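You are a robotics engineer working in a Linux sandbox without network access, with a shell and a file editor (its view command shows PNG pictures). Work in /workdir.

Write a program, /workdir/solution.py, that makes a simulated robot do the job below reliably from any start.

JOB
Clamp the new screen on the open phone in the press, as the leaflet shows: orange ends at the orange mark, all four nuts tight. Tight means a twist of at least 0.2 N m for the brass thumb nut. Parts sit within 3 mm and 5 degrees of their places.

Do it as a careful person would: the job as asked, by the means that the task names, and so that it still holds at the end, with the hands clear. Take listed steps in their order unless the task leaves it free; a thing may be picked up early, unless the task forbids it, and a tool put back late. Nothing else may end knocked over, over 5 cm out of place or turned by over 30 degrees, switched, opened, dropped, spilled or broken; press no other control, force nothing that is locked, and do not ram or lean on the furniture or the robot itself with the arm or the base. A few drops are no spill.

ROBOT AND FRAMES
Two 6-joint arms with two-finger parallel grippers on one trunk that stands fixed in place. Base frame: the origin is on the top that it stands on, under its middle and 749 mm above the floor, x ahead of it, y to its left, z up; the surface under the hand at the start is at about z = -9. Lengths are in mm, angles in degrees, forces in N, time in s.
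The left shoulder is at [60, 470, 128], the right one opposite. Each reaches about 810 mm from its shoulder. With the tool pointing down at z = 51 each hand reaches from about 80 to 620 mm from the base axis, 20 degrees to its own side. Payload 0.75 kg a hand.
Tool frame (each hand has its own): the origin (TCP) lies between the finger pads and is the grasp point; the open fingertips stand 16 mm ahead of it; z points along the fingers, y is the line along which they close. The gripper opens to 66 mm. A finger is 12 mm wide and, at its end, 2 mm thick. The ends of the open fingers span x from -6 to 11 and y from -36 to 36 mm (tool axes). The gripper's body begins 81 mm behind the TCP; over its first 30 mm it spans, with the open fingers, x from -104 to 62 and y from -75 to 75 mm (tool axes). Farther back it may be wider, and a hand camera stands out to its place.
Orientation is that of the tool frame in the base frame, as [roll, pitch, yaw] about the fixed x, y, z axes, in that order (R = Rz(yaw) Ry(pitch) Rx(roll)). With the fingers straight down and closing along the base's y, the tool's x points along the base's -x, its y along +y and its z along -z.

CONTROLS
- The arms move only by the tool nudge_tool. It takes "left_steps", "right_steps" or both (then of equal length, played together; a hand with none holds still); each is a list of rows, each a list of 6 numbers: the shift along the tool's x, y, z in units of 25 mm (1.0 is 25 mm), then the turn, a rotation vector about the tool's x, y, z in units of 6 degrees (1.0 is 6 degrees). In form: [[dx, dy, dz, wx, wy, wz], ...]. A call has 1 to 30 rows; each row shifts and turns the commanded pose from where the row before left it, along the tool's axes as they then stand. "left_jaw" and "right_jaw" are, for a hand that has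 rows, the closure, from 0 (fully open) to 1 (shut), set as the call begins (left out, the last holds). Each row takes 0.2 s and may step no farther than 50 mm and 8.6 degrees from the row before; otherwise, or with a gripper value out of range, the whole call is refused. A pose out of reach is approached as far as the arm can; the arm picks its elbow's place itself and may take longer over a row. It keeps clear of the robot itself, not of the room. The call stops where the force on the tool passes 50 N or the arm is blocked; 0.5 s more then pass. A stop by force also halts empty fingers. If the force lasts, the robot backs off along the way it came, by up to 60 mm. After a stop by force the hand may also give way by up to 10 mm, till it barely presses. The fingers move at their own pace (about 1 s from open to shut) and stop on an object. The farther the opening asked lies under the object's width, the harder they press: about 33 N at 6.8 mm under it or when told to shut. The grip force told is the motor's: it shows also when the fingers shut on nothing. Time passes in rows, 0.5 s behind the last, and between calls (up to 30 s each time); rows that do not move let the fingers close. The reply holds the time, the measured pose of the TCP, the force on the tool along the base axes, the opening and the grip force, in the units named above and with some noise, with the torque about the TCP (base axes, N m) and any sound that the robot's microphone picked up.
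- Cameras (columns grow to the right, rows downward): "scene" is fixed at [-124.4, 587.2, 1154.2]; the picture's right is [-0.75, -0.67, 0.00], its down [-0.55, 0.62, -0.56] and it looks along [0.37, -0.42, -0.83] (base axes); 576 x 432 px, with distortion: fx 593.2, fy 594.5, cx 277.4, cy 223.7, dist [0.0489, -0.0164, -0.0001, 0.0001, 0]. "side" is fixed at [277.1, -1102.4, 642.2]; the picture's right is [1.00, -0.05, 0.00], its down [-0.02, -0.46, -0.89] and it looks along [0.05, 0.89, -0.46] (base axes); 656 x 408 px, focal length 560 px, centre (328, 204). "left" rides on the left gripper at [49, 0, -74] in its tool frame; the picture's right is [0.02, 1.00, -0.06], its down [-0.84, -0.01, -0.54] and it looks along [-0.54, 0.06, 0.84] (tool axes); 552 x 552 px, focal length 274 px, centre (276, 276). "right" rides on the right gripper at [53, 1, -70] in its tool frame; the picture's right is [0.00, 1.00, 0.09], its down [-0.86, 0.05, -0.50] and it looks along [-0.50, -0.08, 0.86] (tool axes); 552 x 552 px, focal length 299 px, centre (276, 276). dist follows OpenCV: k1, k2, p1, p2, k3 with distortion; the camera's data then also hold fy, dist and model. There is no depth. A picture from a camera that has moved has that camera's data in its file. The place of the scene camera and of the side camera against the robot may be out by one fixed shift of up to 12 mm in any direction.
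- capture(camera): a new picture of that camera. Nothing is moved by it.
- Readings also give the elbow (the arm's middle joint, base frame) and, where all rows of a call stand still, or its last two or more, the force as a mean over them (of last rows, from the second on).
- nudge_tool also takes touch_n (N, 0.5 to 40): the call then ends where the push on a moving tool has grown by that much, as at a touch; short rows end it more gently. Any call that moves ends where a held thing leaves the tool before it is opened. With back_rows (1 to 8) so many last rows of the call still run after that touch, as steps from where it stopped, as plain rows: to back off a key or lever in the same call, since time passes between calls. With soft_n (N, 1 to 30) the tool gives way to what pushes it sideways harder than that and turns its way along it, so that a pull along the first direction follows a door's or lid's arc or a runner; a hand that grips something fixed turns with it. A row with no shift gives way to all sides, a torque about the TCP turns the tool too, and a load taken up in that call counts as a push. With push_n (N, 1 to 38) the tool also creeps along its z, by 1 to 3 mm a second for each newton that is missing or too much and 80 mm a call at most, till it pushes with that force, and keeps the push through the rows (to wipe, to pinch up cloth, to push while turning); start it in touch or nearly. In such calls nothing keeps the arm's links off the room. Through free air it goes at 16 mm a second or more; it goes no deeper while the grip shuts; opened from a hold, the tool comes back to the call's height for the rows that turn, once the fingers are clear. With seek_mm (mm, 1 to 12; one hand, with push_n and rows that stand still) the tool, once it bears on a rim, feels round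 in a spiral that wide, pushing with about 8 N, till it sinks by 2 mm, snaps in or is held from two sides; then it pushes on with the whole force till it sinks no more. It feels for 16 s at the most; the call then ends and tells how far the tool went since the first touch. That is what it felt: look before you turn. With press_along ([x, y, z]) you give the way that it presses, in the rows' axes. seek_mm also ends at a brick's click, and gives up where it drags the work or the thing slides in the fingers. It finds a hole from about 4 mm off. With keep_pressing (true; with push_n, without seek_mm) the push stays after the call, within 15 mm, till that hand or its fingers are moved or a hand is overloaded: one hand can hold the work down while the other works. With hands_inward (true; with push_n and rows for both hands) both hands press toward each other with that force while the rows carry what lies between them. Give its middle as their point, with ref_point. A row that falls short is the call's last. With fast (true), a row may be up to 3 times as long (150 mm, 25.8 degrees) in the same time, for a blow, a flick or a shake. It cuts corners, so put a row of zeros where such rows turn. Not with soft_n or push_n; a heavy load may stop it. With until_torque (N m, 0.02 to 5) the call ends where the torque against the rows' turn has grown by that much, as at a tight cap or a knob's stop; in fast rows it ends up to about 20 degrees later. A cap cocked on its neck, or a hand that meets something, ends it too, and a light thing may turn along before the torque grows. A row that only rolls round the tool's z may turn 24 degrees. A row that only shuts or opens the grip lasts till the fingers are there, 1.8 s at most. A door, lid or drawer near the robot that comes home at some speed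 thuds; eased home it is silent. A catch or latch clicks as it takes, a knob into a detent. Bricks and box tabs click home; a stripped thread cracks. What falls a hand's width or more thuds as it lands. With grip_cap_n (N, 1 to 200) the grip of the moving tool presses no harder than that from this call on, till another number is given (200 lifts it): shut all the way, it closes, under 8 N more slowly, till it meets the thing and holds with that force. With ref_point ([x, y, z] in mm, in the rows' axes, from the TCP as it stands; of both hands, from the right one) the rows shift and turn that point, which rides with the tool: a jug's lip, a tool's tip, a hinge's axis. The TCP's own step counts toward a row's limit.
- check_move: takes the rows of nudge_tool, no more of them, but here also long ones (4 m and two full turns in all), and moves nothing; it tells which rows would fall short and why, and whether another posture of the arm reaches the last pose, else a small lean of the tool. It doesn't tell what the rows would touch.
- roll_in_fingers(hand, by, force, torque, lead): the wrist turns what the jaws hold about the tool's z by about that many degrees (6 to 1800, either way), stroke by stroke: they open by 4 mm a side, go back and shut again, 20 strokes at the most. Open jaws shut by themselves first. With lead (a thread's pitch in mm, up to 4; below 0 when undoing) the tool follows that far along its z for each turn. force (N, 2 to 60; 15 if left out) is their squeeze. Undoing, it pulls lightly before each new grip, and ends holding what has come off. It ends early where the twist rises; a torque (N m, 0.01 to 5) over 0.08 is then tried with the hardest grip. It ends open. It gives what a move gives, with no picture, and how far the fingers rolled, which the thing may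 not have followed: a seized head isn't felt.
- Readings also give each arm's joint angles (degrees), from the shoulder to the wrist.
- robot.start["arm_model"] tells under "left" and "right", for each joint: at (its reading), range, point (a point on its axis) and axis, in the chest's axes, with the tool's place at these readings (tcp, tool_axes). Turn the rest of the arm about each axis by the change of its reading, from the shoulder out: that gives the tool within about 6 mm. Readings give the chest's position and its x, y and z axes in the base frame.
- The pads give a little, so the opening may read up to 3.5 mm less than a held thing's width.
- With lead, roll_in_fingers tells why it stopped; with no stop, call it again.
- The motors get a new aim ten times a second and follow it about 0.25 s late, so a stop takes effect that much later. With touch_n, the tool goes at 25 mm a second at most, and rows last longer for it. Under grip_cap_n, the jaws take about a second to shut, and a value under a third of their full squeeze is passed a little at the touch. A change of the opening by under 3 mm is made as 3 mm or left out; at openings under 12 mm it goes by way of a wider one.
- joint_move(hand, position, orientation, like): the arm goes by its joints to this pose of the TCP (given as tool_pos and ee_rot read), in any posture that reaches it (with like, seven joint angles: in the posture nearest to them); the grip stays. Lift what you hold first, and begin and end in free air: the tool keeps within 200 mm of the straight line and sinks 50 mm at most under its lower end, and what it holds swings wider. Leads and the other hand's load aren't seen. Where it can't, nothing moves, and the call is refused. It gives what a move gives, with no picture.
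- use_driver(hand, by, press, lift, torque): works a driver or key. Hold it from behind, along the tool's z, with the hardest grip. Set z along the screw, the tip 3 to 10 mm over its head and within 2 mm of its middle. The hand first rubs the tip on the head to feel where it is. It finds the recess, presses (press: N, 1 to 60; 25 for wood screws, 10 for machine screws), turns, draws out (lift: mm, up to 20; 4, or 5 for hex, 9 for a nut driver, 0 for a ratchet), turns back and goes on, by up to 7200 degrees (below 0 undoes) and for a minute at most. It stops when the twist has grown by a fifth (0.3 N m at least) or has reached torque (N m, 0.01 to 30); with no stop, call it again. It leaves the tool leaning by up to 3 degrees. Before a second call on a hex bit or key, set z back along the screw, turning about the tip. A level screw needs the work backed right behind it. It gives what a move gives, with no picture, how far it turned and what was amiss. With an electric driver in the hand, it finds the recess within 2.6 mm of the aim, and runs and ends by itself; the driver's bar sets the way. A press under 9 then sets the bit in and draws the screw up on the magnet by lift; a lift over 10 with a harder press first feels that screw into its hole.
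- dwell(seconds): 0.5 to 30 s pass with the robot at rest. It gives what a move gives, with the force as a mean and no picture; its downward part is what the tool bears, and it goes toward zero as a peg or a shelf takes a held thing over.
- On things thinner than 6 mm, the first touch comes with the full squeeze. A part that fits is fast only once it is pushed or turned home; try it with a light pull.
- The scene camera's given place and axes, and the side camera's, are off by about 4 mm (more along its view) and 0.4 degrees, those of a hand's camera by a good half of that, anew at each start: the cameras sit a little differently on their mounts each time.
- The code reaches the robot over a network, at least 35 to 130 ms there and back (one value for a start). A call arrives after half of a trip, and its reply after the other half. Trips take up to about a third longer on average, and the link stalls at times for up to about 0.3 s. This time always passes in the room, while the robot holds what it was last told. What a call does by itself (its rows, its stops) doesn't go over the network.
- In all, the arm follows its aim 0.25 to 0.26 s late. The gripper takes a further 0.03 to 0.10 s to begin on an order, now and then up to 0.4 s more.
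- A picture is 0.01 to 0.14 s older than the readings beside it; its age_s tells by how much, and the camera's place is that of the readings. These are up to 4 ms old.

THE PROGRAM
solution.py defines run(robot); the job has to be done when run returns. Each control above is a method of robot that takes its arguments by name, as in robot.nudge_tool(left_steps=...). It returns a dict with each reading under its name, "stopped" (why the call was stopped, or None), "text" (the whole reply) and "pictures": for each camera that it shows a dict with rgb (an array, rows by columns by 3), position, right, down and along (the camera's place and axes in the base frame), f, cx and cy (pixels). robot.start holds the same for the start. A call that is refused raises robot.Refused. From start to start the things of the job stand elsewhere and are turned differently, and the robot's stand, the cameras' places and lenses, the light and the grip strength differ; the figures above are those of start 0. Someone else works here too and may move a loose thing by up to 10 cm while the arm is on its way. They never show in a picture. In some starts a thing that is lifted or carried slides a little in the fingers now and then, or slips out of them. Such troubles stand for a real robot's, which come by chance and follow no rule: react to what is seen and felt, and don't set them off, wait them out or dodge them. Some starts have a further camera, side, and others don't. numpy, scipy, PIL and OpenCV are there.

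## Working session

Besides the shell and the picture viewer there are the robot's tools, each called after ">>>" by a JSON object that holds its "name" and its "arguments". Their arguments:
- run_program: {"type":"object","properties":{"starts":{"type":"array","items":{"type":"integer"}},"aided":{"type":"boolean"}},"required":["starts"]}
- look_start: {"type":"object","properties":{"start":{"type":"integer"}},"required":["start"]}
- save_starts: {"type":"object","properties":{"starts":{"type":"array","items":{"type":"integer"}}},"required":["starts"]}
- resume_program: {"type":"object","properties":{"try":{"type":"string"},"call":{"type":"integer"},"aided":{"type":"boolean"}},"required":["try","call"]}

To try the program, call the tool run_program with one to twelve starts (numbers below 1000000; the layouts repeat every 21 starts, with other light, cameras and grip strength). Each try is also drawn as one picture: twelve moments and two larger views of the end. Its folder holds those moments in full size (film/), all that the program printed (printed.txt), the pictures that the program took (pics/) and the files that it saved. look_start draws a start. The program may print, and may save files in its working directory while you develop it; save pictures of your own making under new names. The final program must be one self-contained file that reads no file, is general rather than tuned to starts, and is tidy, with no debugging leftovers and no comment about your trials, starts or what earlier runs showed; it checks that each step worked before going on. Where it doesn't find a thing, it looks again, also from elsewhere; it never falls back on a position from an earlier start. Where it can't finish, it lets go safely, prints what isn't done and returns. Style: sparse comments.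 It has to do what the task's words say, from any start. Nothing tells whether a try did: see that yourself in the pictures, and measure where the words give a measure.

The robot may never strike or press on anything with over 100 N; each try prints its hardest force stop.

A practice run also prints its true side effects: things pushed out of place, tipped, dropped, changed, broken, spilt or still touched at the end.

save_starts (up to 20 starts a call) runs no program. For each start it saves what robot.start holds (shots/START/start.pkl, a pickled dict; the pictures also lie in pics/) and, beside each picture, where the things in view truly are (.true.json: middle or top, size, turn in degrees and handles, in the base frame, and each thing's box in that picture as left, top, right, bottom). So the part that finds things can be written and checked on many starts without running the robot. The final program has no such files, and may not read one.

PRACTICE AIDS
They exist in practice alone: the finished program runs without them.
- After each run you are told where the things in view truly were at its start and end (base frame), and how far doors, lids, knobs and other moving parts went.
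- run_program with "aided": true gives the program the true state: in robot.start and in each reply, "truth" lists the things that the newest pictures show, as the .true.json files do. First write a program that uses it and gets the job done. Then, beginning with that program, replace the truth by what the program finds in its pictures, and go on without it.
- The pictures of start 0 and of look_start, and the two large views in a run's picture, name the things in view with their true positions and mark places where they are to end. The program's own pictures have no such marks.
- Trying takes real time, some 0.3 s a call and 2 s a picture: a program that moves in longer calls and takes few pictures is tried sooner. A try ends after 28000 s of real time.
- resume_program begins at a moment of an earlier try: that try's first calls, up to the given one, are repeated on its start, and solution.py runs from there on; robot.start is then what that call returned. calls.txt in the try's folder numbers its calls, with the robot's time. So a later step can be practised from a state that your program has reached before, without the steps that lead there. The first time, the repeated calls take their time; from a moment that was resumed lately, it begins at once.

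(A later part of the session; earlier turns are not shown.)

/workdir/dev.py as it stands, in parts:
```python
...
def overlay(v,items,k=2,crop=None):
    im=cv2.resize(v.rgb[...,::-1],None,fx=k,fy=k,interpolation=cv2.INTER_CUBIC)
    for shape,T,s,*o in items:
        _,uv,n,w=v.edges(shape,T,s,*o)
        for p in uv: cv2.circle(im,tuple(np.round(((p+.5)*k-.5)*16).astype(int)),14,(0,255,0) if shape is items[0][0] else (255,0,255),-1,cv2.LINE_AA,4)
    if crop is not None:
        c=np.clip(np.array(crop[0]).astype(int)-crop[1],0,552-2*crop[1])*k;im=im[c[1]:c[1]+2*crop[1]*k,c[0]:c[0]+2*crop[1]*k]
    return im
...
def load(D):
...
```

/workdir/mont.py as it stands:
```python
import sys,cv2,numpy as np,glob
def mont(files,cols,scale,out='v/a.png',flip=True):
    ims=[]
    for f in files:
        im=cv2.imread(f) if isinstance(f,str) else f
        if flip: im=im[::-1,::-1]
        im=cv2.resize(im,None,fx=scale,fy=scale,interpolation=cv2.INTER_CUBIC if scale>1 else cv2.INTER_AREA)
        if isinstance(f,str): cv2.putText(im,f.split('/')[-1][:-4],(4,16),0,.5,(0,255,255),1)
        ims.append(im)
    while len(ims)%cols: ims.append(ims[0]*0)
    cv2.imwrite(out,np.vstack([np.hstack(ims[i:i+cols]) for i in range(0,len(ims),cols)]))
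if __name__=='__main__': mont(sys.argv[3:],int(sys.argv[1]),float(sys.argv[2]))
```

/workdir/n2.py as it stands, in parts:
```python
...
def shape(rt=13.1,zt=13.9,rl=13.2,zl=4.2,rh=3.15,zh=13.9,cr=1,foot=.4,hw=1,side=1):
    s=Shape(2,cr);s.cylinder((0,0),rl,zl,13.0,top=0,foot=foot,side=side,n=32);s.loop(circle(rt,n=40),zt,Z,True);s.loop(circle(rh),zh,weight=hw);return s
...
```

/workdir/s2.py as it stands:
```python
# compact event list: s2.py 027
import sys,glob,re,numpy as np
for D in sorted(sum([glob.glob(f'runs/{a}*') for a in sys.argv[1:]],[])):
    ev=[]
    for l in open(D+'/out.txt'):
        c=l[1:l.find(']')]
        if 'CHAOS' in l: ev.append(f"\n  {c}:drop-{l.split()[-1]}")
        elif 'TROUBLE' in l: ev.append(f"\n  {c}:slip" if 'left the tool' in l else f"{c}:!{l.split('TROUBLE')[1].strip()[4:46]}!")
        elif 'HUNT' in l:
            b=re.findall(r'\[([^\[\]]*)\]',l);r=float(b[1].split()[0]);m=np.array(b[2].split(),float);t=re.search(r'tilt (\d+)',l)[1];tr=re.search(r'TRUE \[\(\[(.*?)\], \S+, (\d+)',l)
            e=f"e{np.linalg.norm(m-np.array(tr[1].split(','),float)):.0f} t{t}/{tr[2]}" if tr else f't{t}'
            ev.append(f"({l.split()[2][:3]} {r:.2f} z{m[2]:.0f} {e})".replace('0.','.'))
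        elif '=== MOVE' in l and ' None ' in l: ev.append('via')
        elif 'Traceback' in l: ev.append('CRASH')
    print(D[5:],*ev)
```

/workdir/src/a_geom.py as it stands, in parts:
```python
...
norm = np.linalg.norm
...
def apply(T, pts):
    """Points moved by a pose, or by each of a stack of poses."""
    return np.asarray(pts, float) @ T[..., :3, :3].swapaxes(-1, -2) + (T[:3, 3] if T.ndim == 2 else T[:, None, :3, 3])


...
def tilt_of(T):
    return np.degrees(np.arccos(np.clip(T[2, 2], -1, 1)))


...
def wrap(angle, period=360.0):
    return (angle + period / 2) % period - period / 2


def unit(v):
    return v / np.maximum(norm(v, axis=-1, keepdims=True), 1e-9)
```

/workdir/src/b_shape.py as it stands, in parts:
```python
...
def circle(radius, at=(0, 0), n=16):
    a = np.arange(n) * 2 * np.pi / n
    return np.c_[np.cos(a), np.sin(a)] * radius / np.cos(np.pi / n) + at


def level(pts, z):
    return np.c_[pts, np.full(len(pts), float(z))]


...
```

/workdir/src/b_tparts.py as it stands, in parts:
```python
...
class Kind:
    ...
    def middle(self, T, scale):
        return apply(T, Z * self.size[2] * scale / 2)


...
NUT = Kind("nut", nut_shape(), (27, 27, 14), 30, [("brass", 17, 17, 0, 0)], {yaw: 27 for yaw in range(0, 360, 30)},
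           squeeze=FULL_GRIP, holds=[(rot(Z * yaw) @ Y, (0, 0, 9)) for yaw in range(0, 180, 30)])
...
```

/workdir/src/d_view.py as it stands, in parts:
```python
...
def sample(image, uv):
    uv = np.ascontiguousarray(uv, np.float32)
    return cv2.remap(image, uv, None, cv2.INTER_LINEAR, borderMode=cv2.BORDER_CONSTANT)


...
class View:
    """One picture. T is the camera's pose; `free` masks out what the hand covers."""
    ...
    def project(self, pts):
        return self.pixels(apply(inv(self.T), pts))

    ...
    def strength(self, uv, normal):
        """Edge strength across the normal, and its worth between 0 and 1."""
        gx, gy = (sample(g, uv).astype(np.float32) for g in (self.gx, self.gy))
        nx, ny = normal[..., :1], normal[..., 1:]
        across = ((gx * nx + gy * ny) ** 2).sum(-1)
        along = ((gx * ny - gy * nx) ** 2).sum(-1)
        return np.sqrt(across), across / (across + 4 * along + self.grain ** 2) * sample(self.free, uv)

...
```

```bash
cd /workdir && python3 s2.py 029 | cut -c1-700; cat dev.py; ls d*.py h*.py
```

```text
029_start123 via 
  376:drop-bar (bar .78 z13 e3 t171/9) 
  486:drop-nut (nut .74 z21 e3 t1/0) 518:!nut cannot be made out in the hand! 553:!nut cannot be made out in the hand! (nut .69 z3 e5 t4/180) 
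  591:drop-nut (nut .71 z7 e4 t2/0) 652:!nut has shifted in the fingers! 
  852:drop-nut (nut .71 z9 e209 t18/90) via via 1258:!nut is not where it was! (nut .38 z65 e248 t160/90) (nut .29 z3 e370 t73/90) (nut .34 z12 e364 t57/90) (nut .39 z11 e245 t79/90) (nut .56 z13 e1 t92/90) (nut .37 z14 e2 t90/90) (nut .33 z14 e2 t89/90) (nut .45 z13 e2 t88/90) via via via
029_start127 
  387:drop-bar (bar .84 z-0 e4 t178/0) (bar .81 z-0 e3 t176/0) 
  609:drop-nut (nut .40 z48 e158 t43/90) (nut .44 z5 e9 t53/90) (nut .30 z16 e11 t121/90) (nut .33 z7 e11 t118/90) via 654:!nut is not where it was! (nut .29 z0 e11 t70/90) (nut .31 z-0 e10 t75/90) (nut .29 z12 e8 t106/90) (nut .32 z9 e8 t109/90) via 699:!nut is not where it was! (nut .30 z5 e3 t28/90) (nut .32 z3 e5 t25/90) (nut .28 z10 e8 t105/90) (nut .28 z3 e6 t77/90) (nut .28 z9 e6 t130/90) (nut .29 z0 e7 t29/90) (nut .27 z5 e2 t43/90) (nut .33 z5 e2 t43/90) 842:!fingers do not get round the nut! 850:!nut is not where it was! (nut .32 z6 e2 t26/90) (nut .39 z5 e135 t1/90) (nut .32 z-4 e13 t19/90) (nut .29 z9 e10 t123/90) (nut .66 z9 e5 t88/90) (nut .44 z8 e5 t89/90) (nut .49 z8 e5 t90/9
029_start128 
  368:drop-bar (bar .74 z2 e6 t1/0) 
  402:drop-bar (bar .79 z1 e4 t179/0) 
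  915:drop-nut (nut .73 z2 e166 t5/0) 
  947:slip (nut .74 z5 e90 t2/0) 
  1229:drop-nut (nut .67 z-0 e119 t4/179) (nut .70 z2 e118 t6/179) 1264:!nut has been moved! 
  1286:drop-nut (nut .59 z52 e5 t13/180) 1319:!fingers do not get round the nut! 1342:!fingers do not get round the nut! 1362:!fingers do not get round the nut! 1382:!fingers do not get round the nut! 
  1414:drop-nut (nut .64 z50 e5 t4/180)
029_start131 89:!bed has been moved! 96:!bed has been moved! 
  373:drop-bar (bar .69 z20 e4 t155/24) (bar .71 z21 e4 t156/24) 
  417:drop-bar (bar .67 z22 e5 t25/155) (bar .67 z22 e5 t26/155) 491:!bar is not where it was! (bar .74 z4 e5 t8/7) 
  557:drop-nut (nut .79 z0 e5 t0/0) 
  587:slip (nut .77 z-0 e6 t4/0) 
  987:drop-nut (nut .80 z0 e5 t1/0)
029_start136 
  369:drop-bar (bar .78 z4 e3 t179/0) 437:!fingers do not get round the bar! 458:!fingers do not get round the bar! 479:!fingers do not get round the bar! 502:!fingers do not get round the bar! 
  531:drop-bar (bar .78 z53 e4 t0/0) 599:!nut has been moved! 
  621:drop-nut (nut .48 z15 e3 t90/90) (nut .48 z14 e3 t86/90) (nut .43 z-0 e160 t58/90) (nut .32 z26 e172 t111/90) (nut .44 z14 e3 t90/90) (nut .43 z14 e3 t85/90) (nut .42 z-4 e154 t61/90) (nut .32 z25 e175 t114/90) (nut .53 z25 e447 t148/90) (nut .50 z24 e434 t148/90) 765:!nut is not where it was! (nut .51 z8 e451 t152/90) (nut .46 z15 e441 t151/90) 789:!nut is not where it was! (nut .52 z8 e474 t154/90) (nut .49 z9 e474 t153/90) 813:!nut is not where it was! (nut .49 z27 e435 t149/90) (nut .45 z26 e435 t148/90) 837:!nut is not where it was! (nut .51 z31 e419 t149/90) (nut .47 z32 e413 t153/90) 861:!nut is not where it was! (nut .50 z9 e468 t152/90) (nut .50 z20 e454 t148/90) 885:!nut is n
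029_start138 89:!bed has been moved! 
  387:drop-bar (bar .81 z-2 e4 t180/180) (bar .81 z-2 e3 t0/180) 
  789:drop-nut (nut .67 z49 e2 t2/0) 
  832:drop-nut (nut .65 z-2 e4 t4/180) (nut .64 z-3 e4 t1/180) 932:!nut does not go onto its stud! 1022:!nut does not go onto its stud! (nut .68 z-2 e2 t4/180) 1110:!nut does not go onto its stud! (nut .63 z-2 e2 t0/180) 1200:!nut does not go onto its stud! 1231:!fingers do not get round the nut! 1304:!nut does not go onto its stud! 1391:!nut does not go onto its stud! 1476:!nut does not go onto its stud! 1508:!fingers do not get round the nut! 1529:!fingers do not get round the nut! 1550:!fingers do not get round the nut! 1571:!fingers do not get round the nut! 1647:!nut does not go onto its stud! 1730:!nut does not go onto its stud! 1809:!nut does not go onto its stud! 1839:!fingers do not
import glob,pickle,sys,time,os
for f in sorted(glob.glob('/workdir/src/*.py')): exec(compile(open(f).read(),f,'exec'))
from mont import mont
np.set_printoptions(precision=2, suppress=True, linewidth=170)
def overlay(v,items,k=2,crop=None):
    im=cv2.resize(v.rgb[...,::-1],None,fx=k,fy=k,interpolation=cv2.INTER_CUBIC)
    for shape,T,s,*o in items:
        _,uv,n,w=v.edges(shape,T,s,*o)
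        for p in uv: cv2.circle(im,tuple(np.round(((p+.5)*k-.5)*16).astype(int)),14,(0,255,0) if shape is items[0][0] else (255,0,255),-1,cv2.LINE_AA,4)
    if crop is not None:
        c=np.clip(np.array(crop[0]).astype(int)-crop[1],0,552-2*crop[1])*k;im=im[c[1]:c[1]+2*crop[1]*k,c[0]:c[0]+2*crop[1]*k]
    return im
def rect(v,T,s,z,L,W,k):
    g=np.stack(np.meshgrid((np.arange(L*k)+.5)/k-L/2,W/2-(np.arange(W*k)+.5)/k),-1)
    p=np.concatenate([g,np.full(g.shape[:2]+(1,),z)],-1)*s
    im=sample(v.rgb[...,::-1].copy(),v.project(apply(T,p)))
    return im
def ticks(im,L,W,k):
    im=im.copy()
    for x in range(-100,101,10):
        u=int((x+L/2)*k);cv2.line(im,(u,0),(u,8),(0,255,255));cv2.putText(im,str(x),(u-10,20),0,.35,(0,255,255))
        w=int((W/2-x)*k);cv2.line(im,(0,w),(8,w),(0,255,255));cv2.putText(im,str(x),(10,w+4),0,.35,(0,255,255))
        for y in range(-100,101,10): cv2.circle(im,(u,int((W/2-y)*k)),1,(0,255,255),-1)
    return im
def tpose(t): return pose([*t['centre'][:2],t['foot_top_z'][0]],yaw=t['yaw'])
class Rb: pass
def load(D):
    st,calls=pickle.load(open(D+'/calls.pkl','rb'));r=Rb();r.start=st
    files=[f for f in sorted(glob.glob(D+'/pics/*.png'),key=lambda f:int(os.path.basename(f).split('_')[0])) if not os.path.basename(f).startswith('000')]
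    k=0
    for n,kw,o in calls:
        if n=='capture' and not isinstance(o,str):
            if k<len(files): o['file']=files[k]
            k+=1
    return r,calls
def picture(o):
    c=list(o['pictures'])[0];return dict(o['pictures'][c],rgb=cv2.imread(o['file'])[...,::-1])
def last(k=1): return sorted(glob.glob('/workdir/runs/*'),key=lambda f:int(os.path.basename(f).split('_')[0]))[-k]
def replay(D):
    """arms, list of (view, truth)"""
    r,calls=load(D);arms=[Arm(r,'left'),Arm(r,'right')];views=[]
    for n,kw,o in calls:
        if isinstance(o,str): continue
        if n=='capture':
            if kw['camera'] not in('left','right') or 'file' not in o: continue
            A=arms[kw['camera']=='right'];v=A.look({'pictures':{A.side:picture(o)}});v.truth=o.get('truth');v.file=o['file'];v.width=A.width;views.append(v)
        elif 'left_tool_pos' in o:
            for A in arms: A.read(o)
    return r,arms,views
LAY,SC=pickle.load(open('/workdir/layouts.pkl','rb'))
DS=['runs/006_start3']+[f'runs/010_start{k}' for k in (1,4,5,7,8,10,13,15,16,18)]
def mkview(a):
    C=a['cam'];v=View(dict(rgb=cv2.imread(a['file'])[...,::-1],f=a['f'][0],cx=276,cy=276,position=C[:3,3],right=C[:3,0],down=C[:3,1],along=C[:3,2]));v.free=np.unpackbits(a['free']).reshape(552,552).astype(np.float32);return v
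d1.py
d2.py
d3.py
d4.py
dev.py
h1.py
hooks.py
```

```bash
cd /workdir && cat > nh.py <<'E'
from dev import *
def hview(a):
    C=a['cam'];v=View(dict(rgb=cv2.imdecode(a['png'],1),f=a['f'][0],cx=276,cy=276,position=C[:3,3],right=C[:3,0],down=C[:3,1],along=C[:3,2]));v.free=np.unpackbits(a['free']).reshape(552,552).astype(np.float32);return v
def nut_hunts():
    out=[]
    for f in sorted(glob.glob('runs/*/hunts.pkl')):
        for i,h in enumerate(pickle.load(open(f,'rb'))):
            if h['kind']=='nut' and h['views']:
                c=[t for t in h['all'] if t['name']=='brass thumb nut']
                last={}
                for t in c: last[tuple(np.round(np.array(t['centre'])/8))]=t
                c=[t for t in last.values() if all(norm(t['centre']-NUT.middle(T,h['scale']))>12 for k,T,_ in h['parts'] if k=='nut')]
                h['t']=min(c,key=lambda t:norm((t['centre']-h['guess'][:3,3])[:2]),default=None);h['id']=f"{f.split('/')[1]}:{i}"
                out.append(h)
    return out
if __name__=='__main__':
    H=nut_hunts();pickle.dump(H,open('nh.pkl','wb'))
    for k,h in enumerate(H):
        t=h['t'];print(k,h['id'],h['call'],round(h['rating'],2),NUT.middle(h['T'],h['scale']).round(),round(tilt_of(h['T'])),t and (t['centre'],t.get('tilt'),t['yaw']),t and round(norm((t['centre']-h['guess'][:3,3])[:2])))
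E
OMP_NUM_THREADS=1 python3 nh.py | cut -c1-130 | head -120
```

```text
0 021_start11:0 1654 0.75 [ 348. -105.   73.] 0 ([348.0, -97.0, 71.0], 0, 109.0) 6
1 021_start5:0 703 0.76 [249. 302.   2.] 3 ([253.0, 303.0, -2.0], 0, -111.0) 74
2 021_start5:1 713 0.78 [249. 302.   2.] 1 ([253.0, 303.0, -2.0], 0, -111.0) 4
3 021_start5:2 890 0.84 [ 78. 295.   1.] 2 ([82.0, 297.0, -2.0], 0, -76.0) 5
4 021_start6:2 849 0.74 [241. -75.  62.] 0 ([238.0, -76.0, 59.0], 0, 171.0) 14
5 025_start18:0 660 0.54 [289. 107.  14.] 91 ([291.0, 107.0, 13.0], 90, -119.0) 13
6 025_start18:1 670 0.68 [289. 106.  13.] 90 ([291.0, 107.0, 13.0], 90, -119.0) 6
7 025_start18:2 680 0.45 [288. 107.  14.] 90 ([291.0, 107.0, 13.0], 90, -119.0) 6
8 025_start18:3 687 0.45 [285. 108.  13.] 91 ([291.0, 107.0, 13.0], 90, -119.0) 5
9 025_start18:4 716 0.47 [289. 107.  14.] 90 ([291.0, 107.0, 13.0], 90, -119.0) 11
10 025_start18:5 726 0.62 [289. 107.  14.] 91 ([291.0, 107.0, 13.0], 90, -119.0) 6
11 029_start123:1 501 0.74 [303. 104.  21.] 1 ([305.0, 106.0, 21.0], 0, -164.0) 28
12 029_start123:2 572 0.69 [256. 142.   3.] 4 ([309.0, 97.0, 7.0], 0, -42.0) 13
13 029_start123:3 606 0.71 [129. 162.   7.] 2 ([132.0, 164.0, 7.0], 0, 19.0) 42
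14 029_start123:4 866 0.71 [306.  95.   9.] 18 ([308.0, 97.0, 7.0], 0, -43.0) 40
15 029_start123:5 1271 0.38 [334. -36.  65.] 160 ([512.0, 128.0, 13.0], 90, -160.0) 211
16 029_start123:6 1283 0.29 [210. -86.   3.] 73 ([512.0, 128.0, 13.0], 90, -160.0) 244
17 029_start123:7 1293 0.34 [ 334. -189.   12.] 57 ([512.0, 128.0, 13.0], 90, -160.0) 364
18 029_start123:8 1300 0.39 [312. -13.  11.] 79 ([512.0, 128.0, 13.0], 90, -160.0) 358
19 029_start123:9 1353 0.56 [511. 127.  13.] 92 ([512.0, 128.0, 13.0], 90, -160.0) 1
20 029_start123:10 1363 0.37 [511. 127.  14.] 90 ([512.0, 128.0, 13.0], 90, -160.0) 7
21 029_start123:11 1373 0.33 [511. 127.  14.] 89 ([512.0, 128.0, 13.0], 90, -160.0) 7
22 029_start123:12 1380 0.45 [512. 126.  13.] 88 ([512.0, 128.0, 13.0], 90, -160.0) 7
23 029_start127:2 623 0.4 [341.  40.  48.] 43 ([459.0, 136.0, 7.0], 90, -6.0) 127
24 029_start127:3 633 0.44 [453. 130.   5.] 53 ([459.0, 136.0, 7.0], 90, -6.0) 147
25 029_start127:4 643 0.3 [465. 135.  16.] 121 ([459.0, 136.0, 7.0], 90, -6.0) 14
26 029_start127:5 650 0.33 [469. 132.   7.] 118 ([459.0, 136.0, 7.0], 90, -6.0) 11
27 029_start127:6 667 0.29 [461. 128.   0.] 70 ([459.0, 136.0, 7.0], 90, -6.0) 16
28 029_start127:7 677 0.31 [462. 129.  -0.] 75 ([459.0, 136.0, 7.0], 90, -6.0) 14
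29 029_start127:8 687 0.29 [465. 138.  12.] 106 ([459.0, 136.0, 7.0], 90, -6.0) 13
30 029_start127:9 694 0.32 [467. 137.   9.] 109 ([459.0, 136.0, 7.0], 90, -6.0) 13
31 029_start127:10 712 0.3 [457. 137.   5.] 28 ([459.0, 136.0, 7.0], 90, -6.0) 14
32 029_start127:11 722 0.32 [458. 134.   3.] 25 ([459.0, 136.0, 7.0], 90, -6.0) 4
33 029_start127:12 732 0.28 [466. 136.  10.] 105 ([459.0, 136.0, 7.0], 90, -6.0) 1
34 029_start127:13 739 0.28 [454. 137.   3.] 77 ([459.0, 136.0, 7.0], 90, -6.0) 13
35 029_start127:14 794 0.28 [464. 134.   9.] 130 ([459.0, 136.0, 7.0], 90, -6.0) 1
36 029_start127:15 804 0.29 [461. 135.   0.] 29 ([459.0, 136.0, 7.0], 90, -6.0) 10
37 029_start127:16 814 0.27 [458. 135.   5.] 43 ([459.0, 136.0, 7.0], 90, -6.0) 2
38 029_start127:17 821 0.33 [458. 135.   5.] 43 ([459.0, 136.0, 7.0], 90, -6.0) 3
39 029_start127:18 863 0.32 [457. 136.   6.] 26 ([459.0, 136.0, 7.0], 90, -6.0) 4
40 029_start127:19 873 0.39 [529. 251.   5.] 1 ([459.0, 136.0, 7.0], 90, -6.0) 3
41 029_start127:20 883 0.32 [462. 130.  -4.] 19 ([459.0, 136.0, 7.0], 90, -6.0) 135
42 029_start127:21 890 0.29 [468. 132.   9.] 123 ([459.0, 136.0, 7.0], 90, -6.0) 8
43 029_start127:22 900 0.66 [457. 132.   9.] 88 ([459.0, 136.0, 7.0], 90, -6.0) 154
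44 029_start127:23 910 0.44 [457. 132.   8.] 89 ([459.0, 136.0, 7.0], 90, -6.0) 11
45 029_start127:24 920 0.49 [457. 132.   8.] 90 ([459.0, 136.0, 7.0], 90, -6.0) 11
46 029_start127:25 1101 0.41 [455. 136.   9.] 87 ([457.0, 137.0, 7.0], 90, -2.0) 11
47 029_start127:26 1111 0.38 [455. 135.  10.] 86 ([457.0, 137.0, 7.0], 90, -2.0) 6
48 029_start127:27 1121 0.34 [455. 136.   9.] 90 ([457.0, 137.0, 7.0], 90, -2.0) 5
49 029_start127:28 1128 0.32 [456. 135.   3.] 23 ([457.0, 137.0, 7.0], 90, -2.0) 6
50 029_start127:29 1183 0.37 [455. 135.   9.] 88 ([457.0, 137.0, 7.0], 90, -2.0) 3
51 029_start127:30 1193 0.39 [455. 135.   9.] 87 ([457.0, 137.0, 7.0], 90, -2.0) 5
52 029_start127:31 1203 0.34 [455. 136.   9.] 90 ([457.0, 137.0, 7.0], 90, -2.0) 5
53 029_start127:32 1210 0.37 [454. 136.  10.] 90 ([457.0, 137.0, 7.0], 90, -2.0) 6
54 029_start127:33 1248 0.37 [455. 136.   9.] 90 ([457.0, 137.0, 7.0], 90, -2.0) 5
55 029_start127:34 1258 0.4 [455. 135.   9.] 86 ([457.0, 137.0, 7.0], 90, -2.0) 6
56 029_start127:35 1268 0.35 [455. 136.   9.] 89 ([457.0, 137.0, 7.0], 90, -2.0) 5
57 029_start127:36 1275 0.32 [454. 136.  10.] 90 ([457.0, 137.0, 7.0], 90, -2.0) 6
58 029_start127:37 1293 0.37 [455. 136.   9.] 88 ([457.0, 137.0, 7.0], 90, -2.0) 6
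59 029_start127:38 1303 0.4 [455. 135.   9.] 87 ([457.0, 137.0, 7.0], 90, -2.0) 6
60 029_start127:39 1313 0.34 [455. 136.   8.] 89 ([457.0, 137.0, 7.0], 90, -2.0) 5
61 029_start127:40 1320 0.29 [463. 130.   6.] 126 ([457.0, 137.0, 7.0], 90, -2.0) 6
62 029_start127:41 1375 0.38 [455. 135.   9.] 85 ([457.0, 137.0, 7.0], 90, -2.0) 3
63 029_start127:42 1385 0.38 [455. 135.   9.] 87 ([457.0, 137.0, 7.0], 90, -2.0) 5
64 029_start127:43 1395 0.37 [455. 136.   8.] 90 ([457.0, 137.0, 7.0], 90, -2.0) 5
65 029_start127:44 1402 0.33 [454. 137.  10.] 90 ([457.0, 137.0, 7.0], 90, -2.0) 6
66 029_start127:45 1420 0.39 [455. 136.   9.] 89 ([457.0, 137.0, 7.0], 90, -2.0) 7
67 029_start127:46 1430 0.4 [455. 135.   9.] 87 ([457.0, 137.0, 7.0], 90, -2.0) 5
68 029_start127:47 1440 0.35 [455. 136.   9.] 89 ([457.0, 137.0, 7.0], 90, -2.0) 5
69 029_start127:48 1447 0.36 [454. 137.   9.] 91 ([457.0, 137.0, 7.0], 90, -2.0) 6
70 029_start127:49 1464 0.37 [455. 135.   9.] 86 ([457.0, 137.0, 7.0], 90, -2.0) 7
71 029_start127:50 1474 0.39 [455. 135.   9.] 86 ([457.0, 137.0, 7.0], 90, -2.0) 5
72 029_start127:51 1484 0.38 [455. 136.   8.] 90 ([457.0, 137.0, 7.0], 90, -2.0) 5
73 029_start127:52 1491 0.35 [454. 136.  10.] 90 ([457.0, 137.0, 7.0], 90, -2.0) 6
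74 029_start127:53 1509 0.37 [455. 136.   9.] 89 ([457.0, 137.0, 7.0], 90, -2.0) 7
75 029_start127:54 1519 0.38 [455. 135.  10.] 88 ([457.0, 137.0, 7.0], 90, -2.0) 6
76 029_start127:55 1529 0.35 [455. 136.   9.] 89 ([457.0, 137.0, 7.0], 90, -2.0) 5
77 029_start127:56 1536 0.29 [455. 137.  10.] 91 ([457.0, 137.0, 7.0], 90, -2.0) 6
78 029_start128:2 931 0.73 [188. -16.   2.] 5 ([137.0, 125.0, 73.0], 0, 136.0) 181
79 029_start128:3 963 0.74 [159. 179.   5.] 2 ([164.0, 178.0, 4.0], 0, 24.0) 6
80 029_start128:4 1243 0.67 [190.  45.  -0.] 4 ([195.0, -17.0, 102.0], 179, 133.0) 47
81 029_start128:5 1255 0.7 [190.  45.   2.] 6 ([195.0, -17.0, 102.0], 179, 133.0) 62
82 029_start128:6 1300 0.59 [306. -36.  52.] 13 ([311.0, -36.0, 52.0], 180, -78.0) 39
83 029_start128:7 1428 0.64 [312. -36.  50.] 4 ([317.0, -37.0, 52.0], 180, -73.0) 7
84 029_start131:5 572 0.79 [295. 257.   0.] 0 ([299.0, 259.0, -2.0], 0, 72.0) 41
85 029_start131:6 602 0.77 [295. 257.  -0.] 4 ([300.0, 259.0, -2.0], 0, 74.0) 5
86 029_start131:7 1001 0.8 [172. 217.   0.] 1 ([177.0, 218.0, -2.0], 0, -14.0) 22
87 029_start136:2 636 0.48 [324. 102.  15.] 90 ([326.0, 104.0, 14.0], 90, -7.0) 80
88 029_start136:3 646 0.48 [324. 106.  14.] 86 ([326.0, 104.0, 14.0], 90, -7.0) 10
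89 029_start136:4 656 0.43 [229. 230.  -0.] 58 ([326.0, 104.0, 14.0], 90, -7.0) 9
90 029_start136:5 663 0.32 [217. 237.  26.] 111 ([326.0, 104.0, 14.0], 90, -7.0) 155
91 029_start136:6 718 0.44 [324. 106.  14.] 90 ([326.0, 104.0, 14.0], 90, -7.0) 2
92 029_start136:7 728 0.43 [324. 106.  14.] 85 ([326.0, 104.0, 14.0], 90, -7.0) 10
93 029_start136:8 738 0.42 [216. 210.  -4.] 61 ([326.0, 104.0, 14.0], 90, -7.0) 9
94 029_start136:9 745 0.32 [215. 239.  25.] 114 ([326.0, 104.0, 14.0], 90, -7.0) 148
95 029_start136:10 755 0.53 [731. 293.  25.] 148 ([326.0, 104.0, 14.0], 90, -7.0) 446
96 029_start136:11 765 0.5 [731. 261.  24.] 148 ([326.0, 104.0, 14.0], 90, -7.0) 450
97 029_start136:12 779 0.51 [756. 240.   8.] 152 ([326.0, 104.0, 14.0], 90, -7.0) 438
98 029_start136:13 789 0.46 [741. 254.  15.] 151 ([326.0, 104.0, 14.0], 90, -7.0) 454
99 029_start136:14 803 0.52 [762. 289.   8.] 154 ([326.0, 104.0, 14.0], 90, -7.0) 444
100 029_start136:15 813 0.49 [762. 289.   9.] 153 ([326.0, 104.0, 14.0], 90, -7.0) 476
101 029_start136:16 827 0.49 [725. 276.  27.] 149 ([326.0, 104.0, 14.0], 90, -7.0) 477
102 029_start136:17 837 0.45 [725. 277.  26.] 148 ([326.0, 104.0, 14.0], 90, -7.0) 438
103 029_start136:18 851 0.51 [717. 254.  31.] 149 ([326.0, 104.0, 14.0], 90, -7.0) 439
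104 029_start136:19 861 0.47 [712. 251.  32.] 153 ([326.0, 104.0, 14.0], 90, -7.0) 422
105 029_start136:20 875 0.5 [759. 281.   9.] 152 ([326.0, 104.0, 14.0], 90, -7.0) 416
106 029_start136:21 885 0.5 [741. 287.  20.] 148 ([326.0, 104.0, 14.0], 90, -7.0) 471
107 029_start136:22 899 0.5 [741. 293.  20.] 149 ([326.0, 104.0, 14.0], 90, -7.0) 458
108 029_start136:23 909 0.47 [755. 280.  12.] 149 ([326.0, 104.0, 14.0], 90, -7.0) 460
109 029_start136:24 923 0.51 [726. 264.  27.] 150 ([326.0, 104.0, 14.0], 90, -7.0) 467
110 029_start136:25 933 0.47 [725. 262.  24.] 151 ([326.0, 104.0, 14.0], 90, -7.0) 434
111 029_start136:26 947 0.52 [720. 244.  26.] 153 ([326.0, 104.0, 14.0], 90, -7.0) 432
112 029_start136:27 957 0.46 [757. 301.  11.] 151 ([326.0, 104.0, 14.0], 90, -7.0) 421
113 029_start136:28 971 0.49 [744. 255.  18.] 150 ([326.0, 104.0, 14.0], 90, -7.0) 477
114 029_start136:29 981 0.52 [754. 244.  10.] 151 ([326.0, 104.0, 14.0], 90, -7.0) 447
115 029_start136:30 995 0.57 [730. 255.  21.] 154 ([326.0, 104.0, 14.0], 90, -7.0) 454
116 029_start136:31 1005 0.45 [731. 257.  21.] 153 ([326.0, 104.0, 14.0], 90, -7.0) 434
117 029_start136:32 1019 0.6 [731. 258.  21.] 154 ([326.0, 104.0, 14.0], 90, -7.0) 436
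118 029_start136:33 1029 0.54 [731. 257.  21.] 154 ([326.0, 104.0, 14.0], 90, -7.0) 436
119 029_start136:34 1043 0.54 [732. 258.  21.] 154 ([326.0, 104.0, 14.0], 90, -7.0) 436
```

```bash
cd /workdir && cat > nv.py <<'E'
from nh import *
H=pickle.load(open('nh.pkl','rb'));rows=[]
for k in map(int,sys.argv[1:]):
    h=H[k];vs=[hview(a) for a in h['views']];p=NUT.middle(h['T'],h['scale'])
    if h['t'] and h['t']['tilt']==90: p=np.array(h['t']['centre'])
    ims=[overlay(v,[],3,(v.project(p),34)).copy() for v in vs];ims+=[ims[0]*0]*(3-len(ims));cv2.putText(ims[0],str(k),(2,14),0,.5,(0,255,0));rows.append(np.hstack(ims))
rows+=[rows[0]*0]*(len(rows)%2)
cv2.imwrite('v/a.png',np.vstack([np.hstack(rows[i:i+2]) for i in range(0,len(rows),2)]))
E
OMP_NUM_THREADS=1 python3 nh.py | cut -c1-130 | grep start138 | head -8; python3 nv.py 1 13 84 86 12 80 82 83 7 21 26 88
```

```text
145 029_start138:2 805 0.67 [198.  -8.  49.] 2 ([199.0, -10.0, 48.0], 0, -12.0) 36
146 029_start138:3 847 0.65 [ 190. -169.   -2.] 4 ([191.0, -172.0, 0.0], 180, -120.0) 80
147 029_start138:4 857 0.64 [ 190. -170.   -3.] 1 ([191.0, -172.0, 0.0], 180, -120.0) 3
148 029_start138:5 1042 0.68 [ 188. -161.   -2.] 4 ([189.0, -162.0, 0.0], 180, -79.0) 3
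149 029_start138:6 1130 0.63 [ 197. -187.   -2.] 0 ([198.0, -188.0, 0.0], 180, 19.0) 69
```

View /workdir/v/a.png

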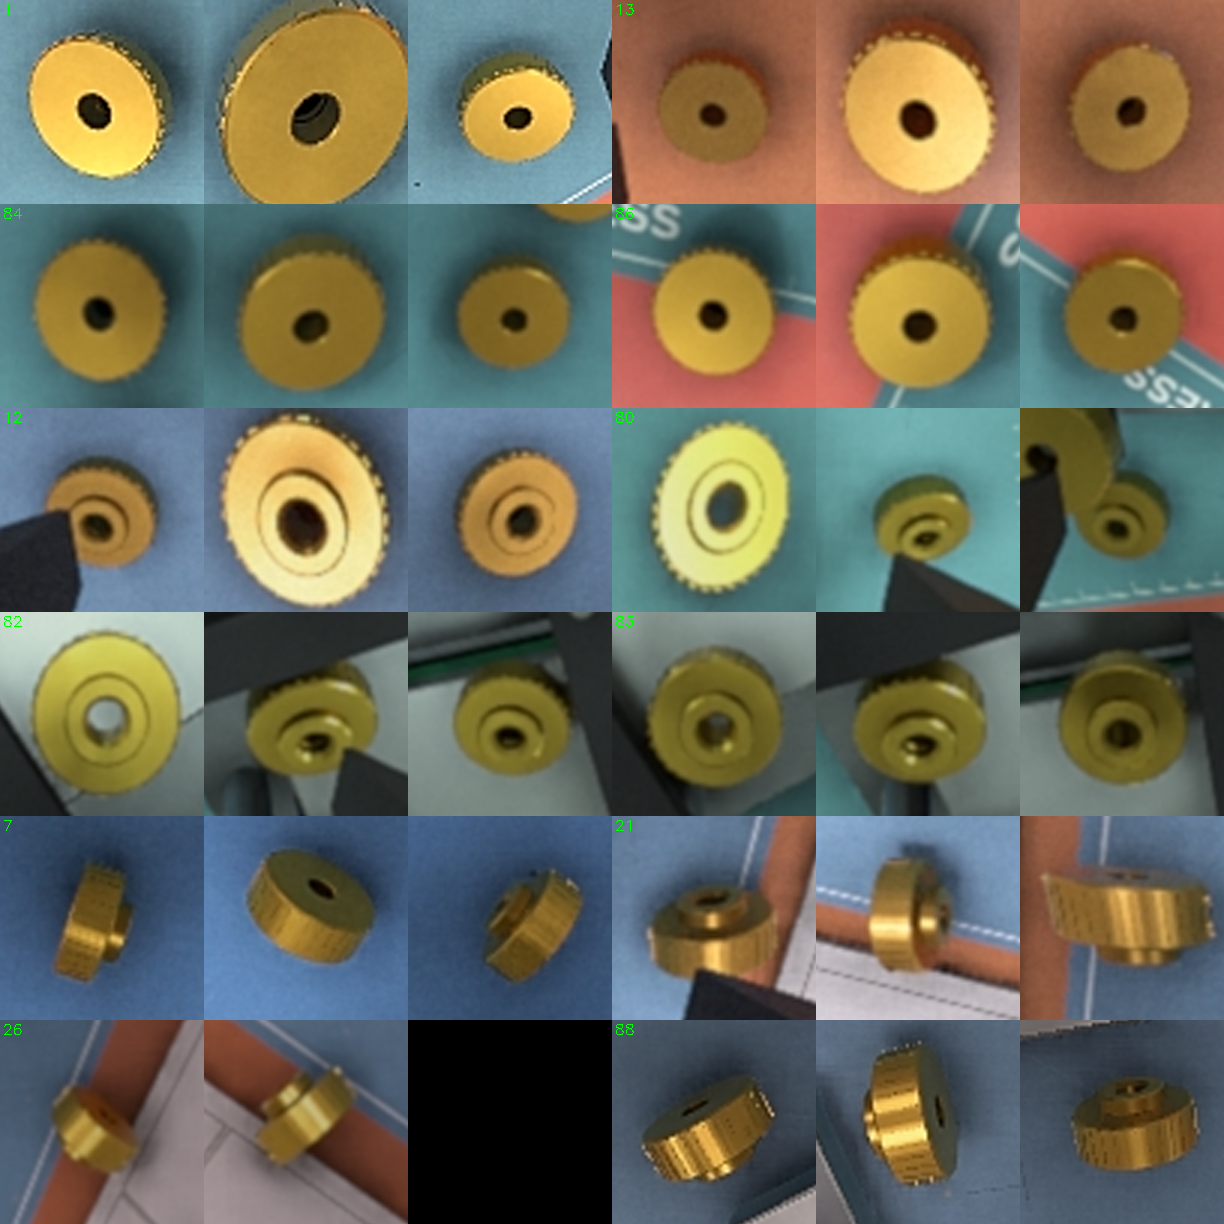

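```bash
cd /workdir && cat > n4.py <<'E'
from nh import *
H=pickle.load(open('nh.pkl','rb'))
def blank(views,T,scale):
    pts=apply(T,np.stack([level(circle(r,n=24),13.7) for r in np.arange(5.5,10.6,0.5)],1).reshape(-1,3)*scale).reshape(24,-1,3);out=[]
    for v in views:
        uv=v.project(pts);w=v.strength(uv,unit(uv[:,-1:]-uv[:,:1]).astype(np.float32))[1].max(1);out.append(w.sum()/(sample(v.free,uv).min(1).sum()+1))
    return np.array(out)
def blob(views,T,scale):
    out=[]
    for v in views:
        m=np.zeros(v.free.shape,np.uint8)
        for s in NUT.shape.solids: cv2.fillConvexPoly(m,cv2.convexHull(v.project(apply(T,s*scale)).clip(-9000,9000).round().astype(np.int32)),1)
        inside=(m>0)&(v.free>.5);ring=(cv2.dilate(m,np.ones((9,9),np.uint8))>cv2.dilate(m,np.ones((3,3),np.uint8)))&(v.free>.5)
        if inside.sum()<20: continue
        h,s,val=cv2.split(cv2.cvtColor((v.smooth.astype(np.float32)+4)/259.1,cv2.COLOR_RGB2HSV))
        h0=np.clip(np.median(h[inside]),32,64);like=(np.abs(wrap(h-h0))<13)&(s>0.6*max(.5,np.median(s[inside])))
        out.append([like[inside].mean(),like[ring].mean()])
    return np.mean(out,0)
for k,h in enumerate(H):
    if 50<k<78 or 100<k<143: continue
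    vs=[hview(a) for a in h['views']];T=h['T'];t=h['t']
    print(k,round(h['rating'],2),round(tilt_of(T)),t and t['tilt'],t and round(norm(t['centre']-NUT.middle(T,h['scale']))),blob(vs,T,h['scale']),blank(vs,T,h['scale']) if tilt_of(T)<30 else '')
E
OMP_NUM_THREADS=1 python3 n4.py | paste - - | cut -c1-150
```

```text
0 0.75 0 0 8 [0.94 0.02] [0.17 0.29 0.23]	1 0.76 3 0 6 [0.89 0.  ] [0.42 0.19 0.54]
2 0.78 1 0 6 [0.89 0.  ] [0.33 0.35 0.41]	3 0.84 2 0 6 [0.87 0.01] [0.48 0.22 0.57]
4 0.74 0 0 4 [0.95 0.05] [0.22 0.4  0.39]	5 0.54 91 90 3 [0.75 0.  ] 
6 0.68 90 90 2 [0.82 0.  ] 	7 0.45 90 90 3 [0.85 0.  ] 
8 0.45 91 90 6 [0.7  0.03] 	9 0.47 90 90 3 [0.78 0.  ] 
10 0.62 91 90 2 [0.82 0.  ] 	11 0.74 1 0 3 [0.93 0.24] [0.24 0.2  0.37]
12 0.69 4 0 70 [0.87 0.  ] [1.   0.88 0.85]	13 0.71 2 0 3 [0.94 0.03] [0.34 0.17 0.29]
14 0.71 18 0 3 [0.9 0. ] [0.48 0.33 0.64]	15 0.38 160 90 248 [0.66 0.36] 
16 0.29 73 90 370 [0.79 0.59] 	17 0.34 57 90 363 [0. 0.] 
18 0.39 79 90 245 [0.23 0.17] 	19 0.56 92 90 2 [0.79 0.01] 
20 0.37 90 90 2 [0.83 0.01] 	21 0.33 89 90 2 [0.84 0.02] 
22 0.45 88 90 2 [0.85 0.01] 	23 0.4 43 90 157 [0.83 0.33] 
24 0.44 53 90 9 [0.72 0.17] 	25 0.3 121 90 10 [0.52 0.21] 
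26 0.33 118 90 10 [0.5  0.23] 	27 0.29 70 90 10 [0.72 0.14] 
28 0.31 75 90 10 [0.75 0.15] 	29 0.29 106 90 8 [0.52 0.21] 
30 0.32 109 90 8 [0.48 0.21] 	31 0.3 28 90 2 [0.68 0.05] [0.54 0.48 0.62]
32 0.32 25 90 4 [0.7  0.01] [0.53 0.74 0.58]	33 0.28 105 90 7 [0.55 0.22] 
34 0.28 77 90 7 [0.63 0.22] 	35 0.28 130 90 5 [0.68 0.2 ] 
36 0.29 29 90 7 [0.67 0.08] [0.59 0.66 0.62]	37 0.27 43 90 3 [0.71 0.01] 
38 0.33 43 90 2 [0.69 0.01] 	39 0.32 26 90 2 [0.69 0.04] [0.47 0.51 0.6 ]
40 0.39 1 90 135 [0.39 0.  ] [0.   0.   0.54]	41 0.32 19 90 13 [0.71 0.33] [0.74 0.47 0.61]
42 0.29 123 90 10 [0.49 0.23] 	43 0.66 88 90 5 [0.85 0.03] 
44 0.44 89 90 5 [0.88 0.  ] 	45 0.49 90 90 4 [0.9  0.01] 
46 0.41 87 90 3 [0.81 0.05] 	47 0.38 86 90 4 [0.82 0.05] 
48 0.34 90 90 3 [0.85 0.07] 	49 0.32 23 90 4 [0.67 0.02] [0.5  0.69]
50 0.37 88 90 3 [0.83 0.05] 	78 0.73 5 0 166 [0.86 0.  ] [0.86 0.87 0.87]
79 0.74 2 0 6 [0.82 0.  ] [0.29 0.31 0.47]	80 0.67 4 179 120 [0.78 0.06] [0.88 0.81 0.82]
81 0.7 6 179 118 [0.84 0.  ] [0.81 0.86 0.76]	82 0.59 13 180 5 [0.91 0.01] [0.88 0.93 0.88]
83 0.64 4 180 5 [0.92 0.02] [0.84 0.81 0.83]	84 0.79 0 0 5 [0.89 0.  ] [0.3  0.29 0.69]
85 0.77 4 0 5 [0.9 0. ] [0.5  0.54 0.47]	86 0.8 1 0 5 [0.91 0.  ] [0.34 0.33 0.56]
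87 0.48 90 90 3 [0.89 0.  ] 	88 0.48 86 90 3 [0.76 0.07] 
89 0.43 58 90 159 [0. 0.] 	90 0.32 111 90 173 [0.41 0.31] 
91 0.44 90 90 3 [0.79 0.06] 	92 0.43 85 90 3 [0.74 0.04] 
93 0.42 61 90 154 [0.46 0.32] 	94 0.32 114 90 175 [0.43 0.32] 
95 0.53 148 90 447 [0.26 0.34] 	96 0.5 148 90 434 [0.28 0.44] 
97 0.51 152 90 451 [0.29 0.42] 	98 0.46 151 90 441 [0.35 0.45] 
99 0.52 154 90 473 [0.29 0.44] 	100 0.49 153 90 474 [0.25 0.43] 
143 0.51 154 90 421 [0.25 0.43] 	144 0.5 152 90 449 [0.29 0.43] 
145 0.67 2 0 3 [0.94 0.04] [0.14 0.19 0.12]	146 0.65 4 180 3 [0.88 0.  ] [0.78 0.75 0.82]
147 0.64 1 180 3 [0.86 0.  ] [0.7  0.83 0.84]	148 0.68 4 180 3 [0.87 0.  ] [0.88 0.78 0.84]
149 0.63 0 180 3 [0.88 0.  ] [0.78 0.77 0.83]	
```

```bash
cd /workdir && cat > e9.py <<'E'
import pickle,sys
for D in sys.argv[1:]:
    st,calls=pickle.load(open(f'runs/{D}/calls.pkl','rb'));prev=None;ev=[]
    for i,(n,kw,o) in enumerate(calls):
        if isinstance(o,str) or n!='capture': continue
        f=[(tuple(t['centre']),t['tilt']) for t in o.get('truth',[]) if t['name']=='brass thumb nut' and t['tilt']>100]
        if f and (prev is None or abs(f[0][0][2]-prev)>25): ev.append((i,f[0]));prev=f[0][0][2]
        last=[(t['centre'],t['tilt']) for t in o.get('truth',[]) if t['name'] in('brass thumb nut','black cross bar')]
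    print(D,ev[-4:],'\n  ',last)
E
python3 e9.py 029_start123 029_start128 029_start138; python3 s2.py 029_start138 | tail -c 900
```

```text
029_start123 [(565, ((258.0, 144.0, 7.0), 180)), (848, ((258.0, 145.0, 75.0), 180))] 
   [([373.0, -3.0, 52.0], 0), ([382.0, -81.0, 52.0], 0), ([422.0, 2.0, 64.0], 0), ([334.0, -87.0, 64.0], 0), ([431.0, -76.0, 64.0], 0), ([325.0, -9.0, 64.0], 0)]
029_start128 [(1410, ((311.0, -37.0, 102.0), 176)), (1421, ((317.0, -37.0, 52.0), 180)), (1452, ((313.0, -37.0, 102.0), 180)), (1471, ((339.0, -66.0, 70.0), 180))] 
   [([299.0, 20.0, 51.0], 0), ([289.0, -60.0, 51.0], 0), ([349.0, 15.0, 63.0], 0), ([239.0, -54.0, 63.0], 0), ([339.0, -66.0, 63.0], 180), ([249.0, 27.0, 63.0], 0)]
029_start138 [(3170, ((198.0, -195.0, 97.0), 180)), (3173, ((385.0, 24.0, 51.0), 179)), (3208, ((142.0, -86.0, 93.0), 180)), (3240, ((143.0, -85.0, 64.0), 180))] 
   [([190.0, -70.0, 46.0], 0), ([165.0, 7.0, 46.0], 180), ([238.0, -54.0, 58.0], 0), ([118.0, -8.0, 58.0], 0), ([143.0, -85.0, 58.0], 180), ([213.0, 23.0, 58.0], 0)]
 its stud! 1730:!nut does not go onto its stud! 1809:!nut does not go onto its stud! 1839:!fingers do not get round the nut! 1915:!nut does not go onto its stud! 1994:!nut does not go onto its stud! 2073:!nut does not go onto its stud! 2166:!nut does not go onto its stud! 2224:!nut cannot be made out in the hand! 2254:!fingers do not get round the nut! 2413:!fingers do not get round the nut! 2492:!nut does not go onto its stud! 2523:!fingers do not get round the nut! 2595:!nut does not go onto its stud! 2680:!nut does not go onto its stud! 2722:!nut has shifted in the fingers! 2808:!nut does not go onto its stud! 2891:!nut does not go onto its stud! 2971:!nut does not go onto its stud! 3055:!nut does not go onto its stud! 3086:!fingers do not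 get round the nut! 3107:!fingers do not get round the nut! 3129:!fingers do not get round the nut! via 3150:!fingers do not get round the nut! via
```

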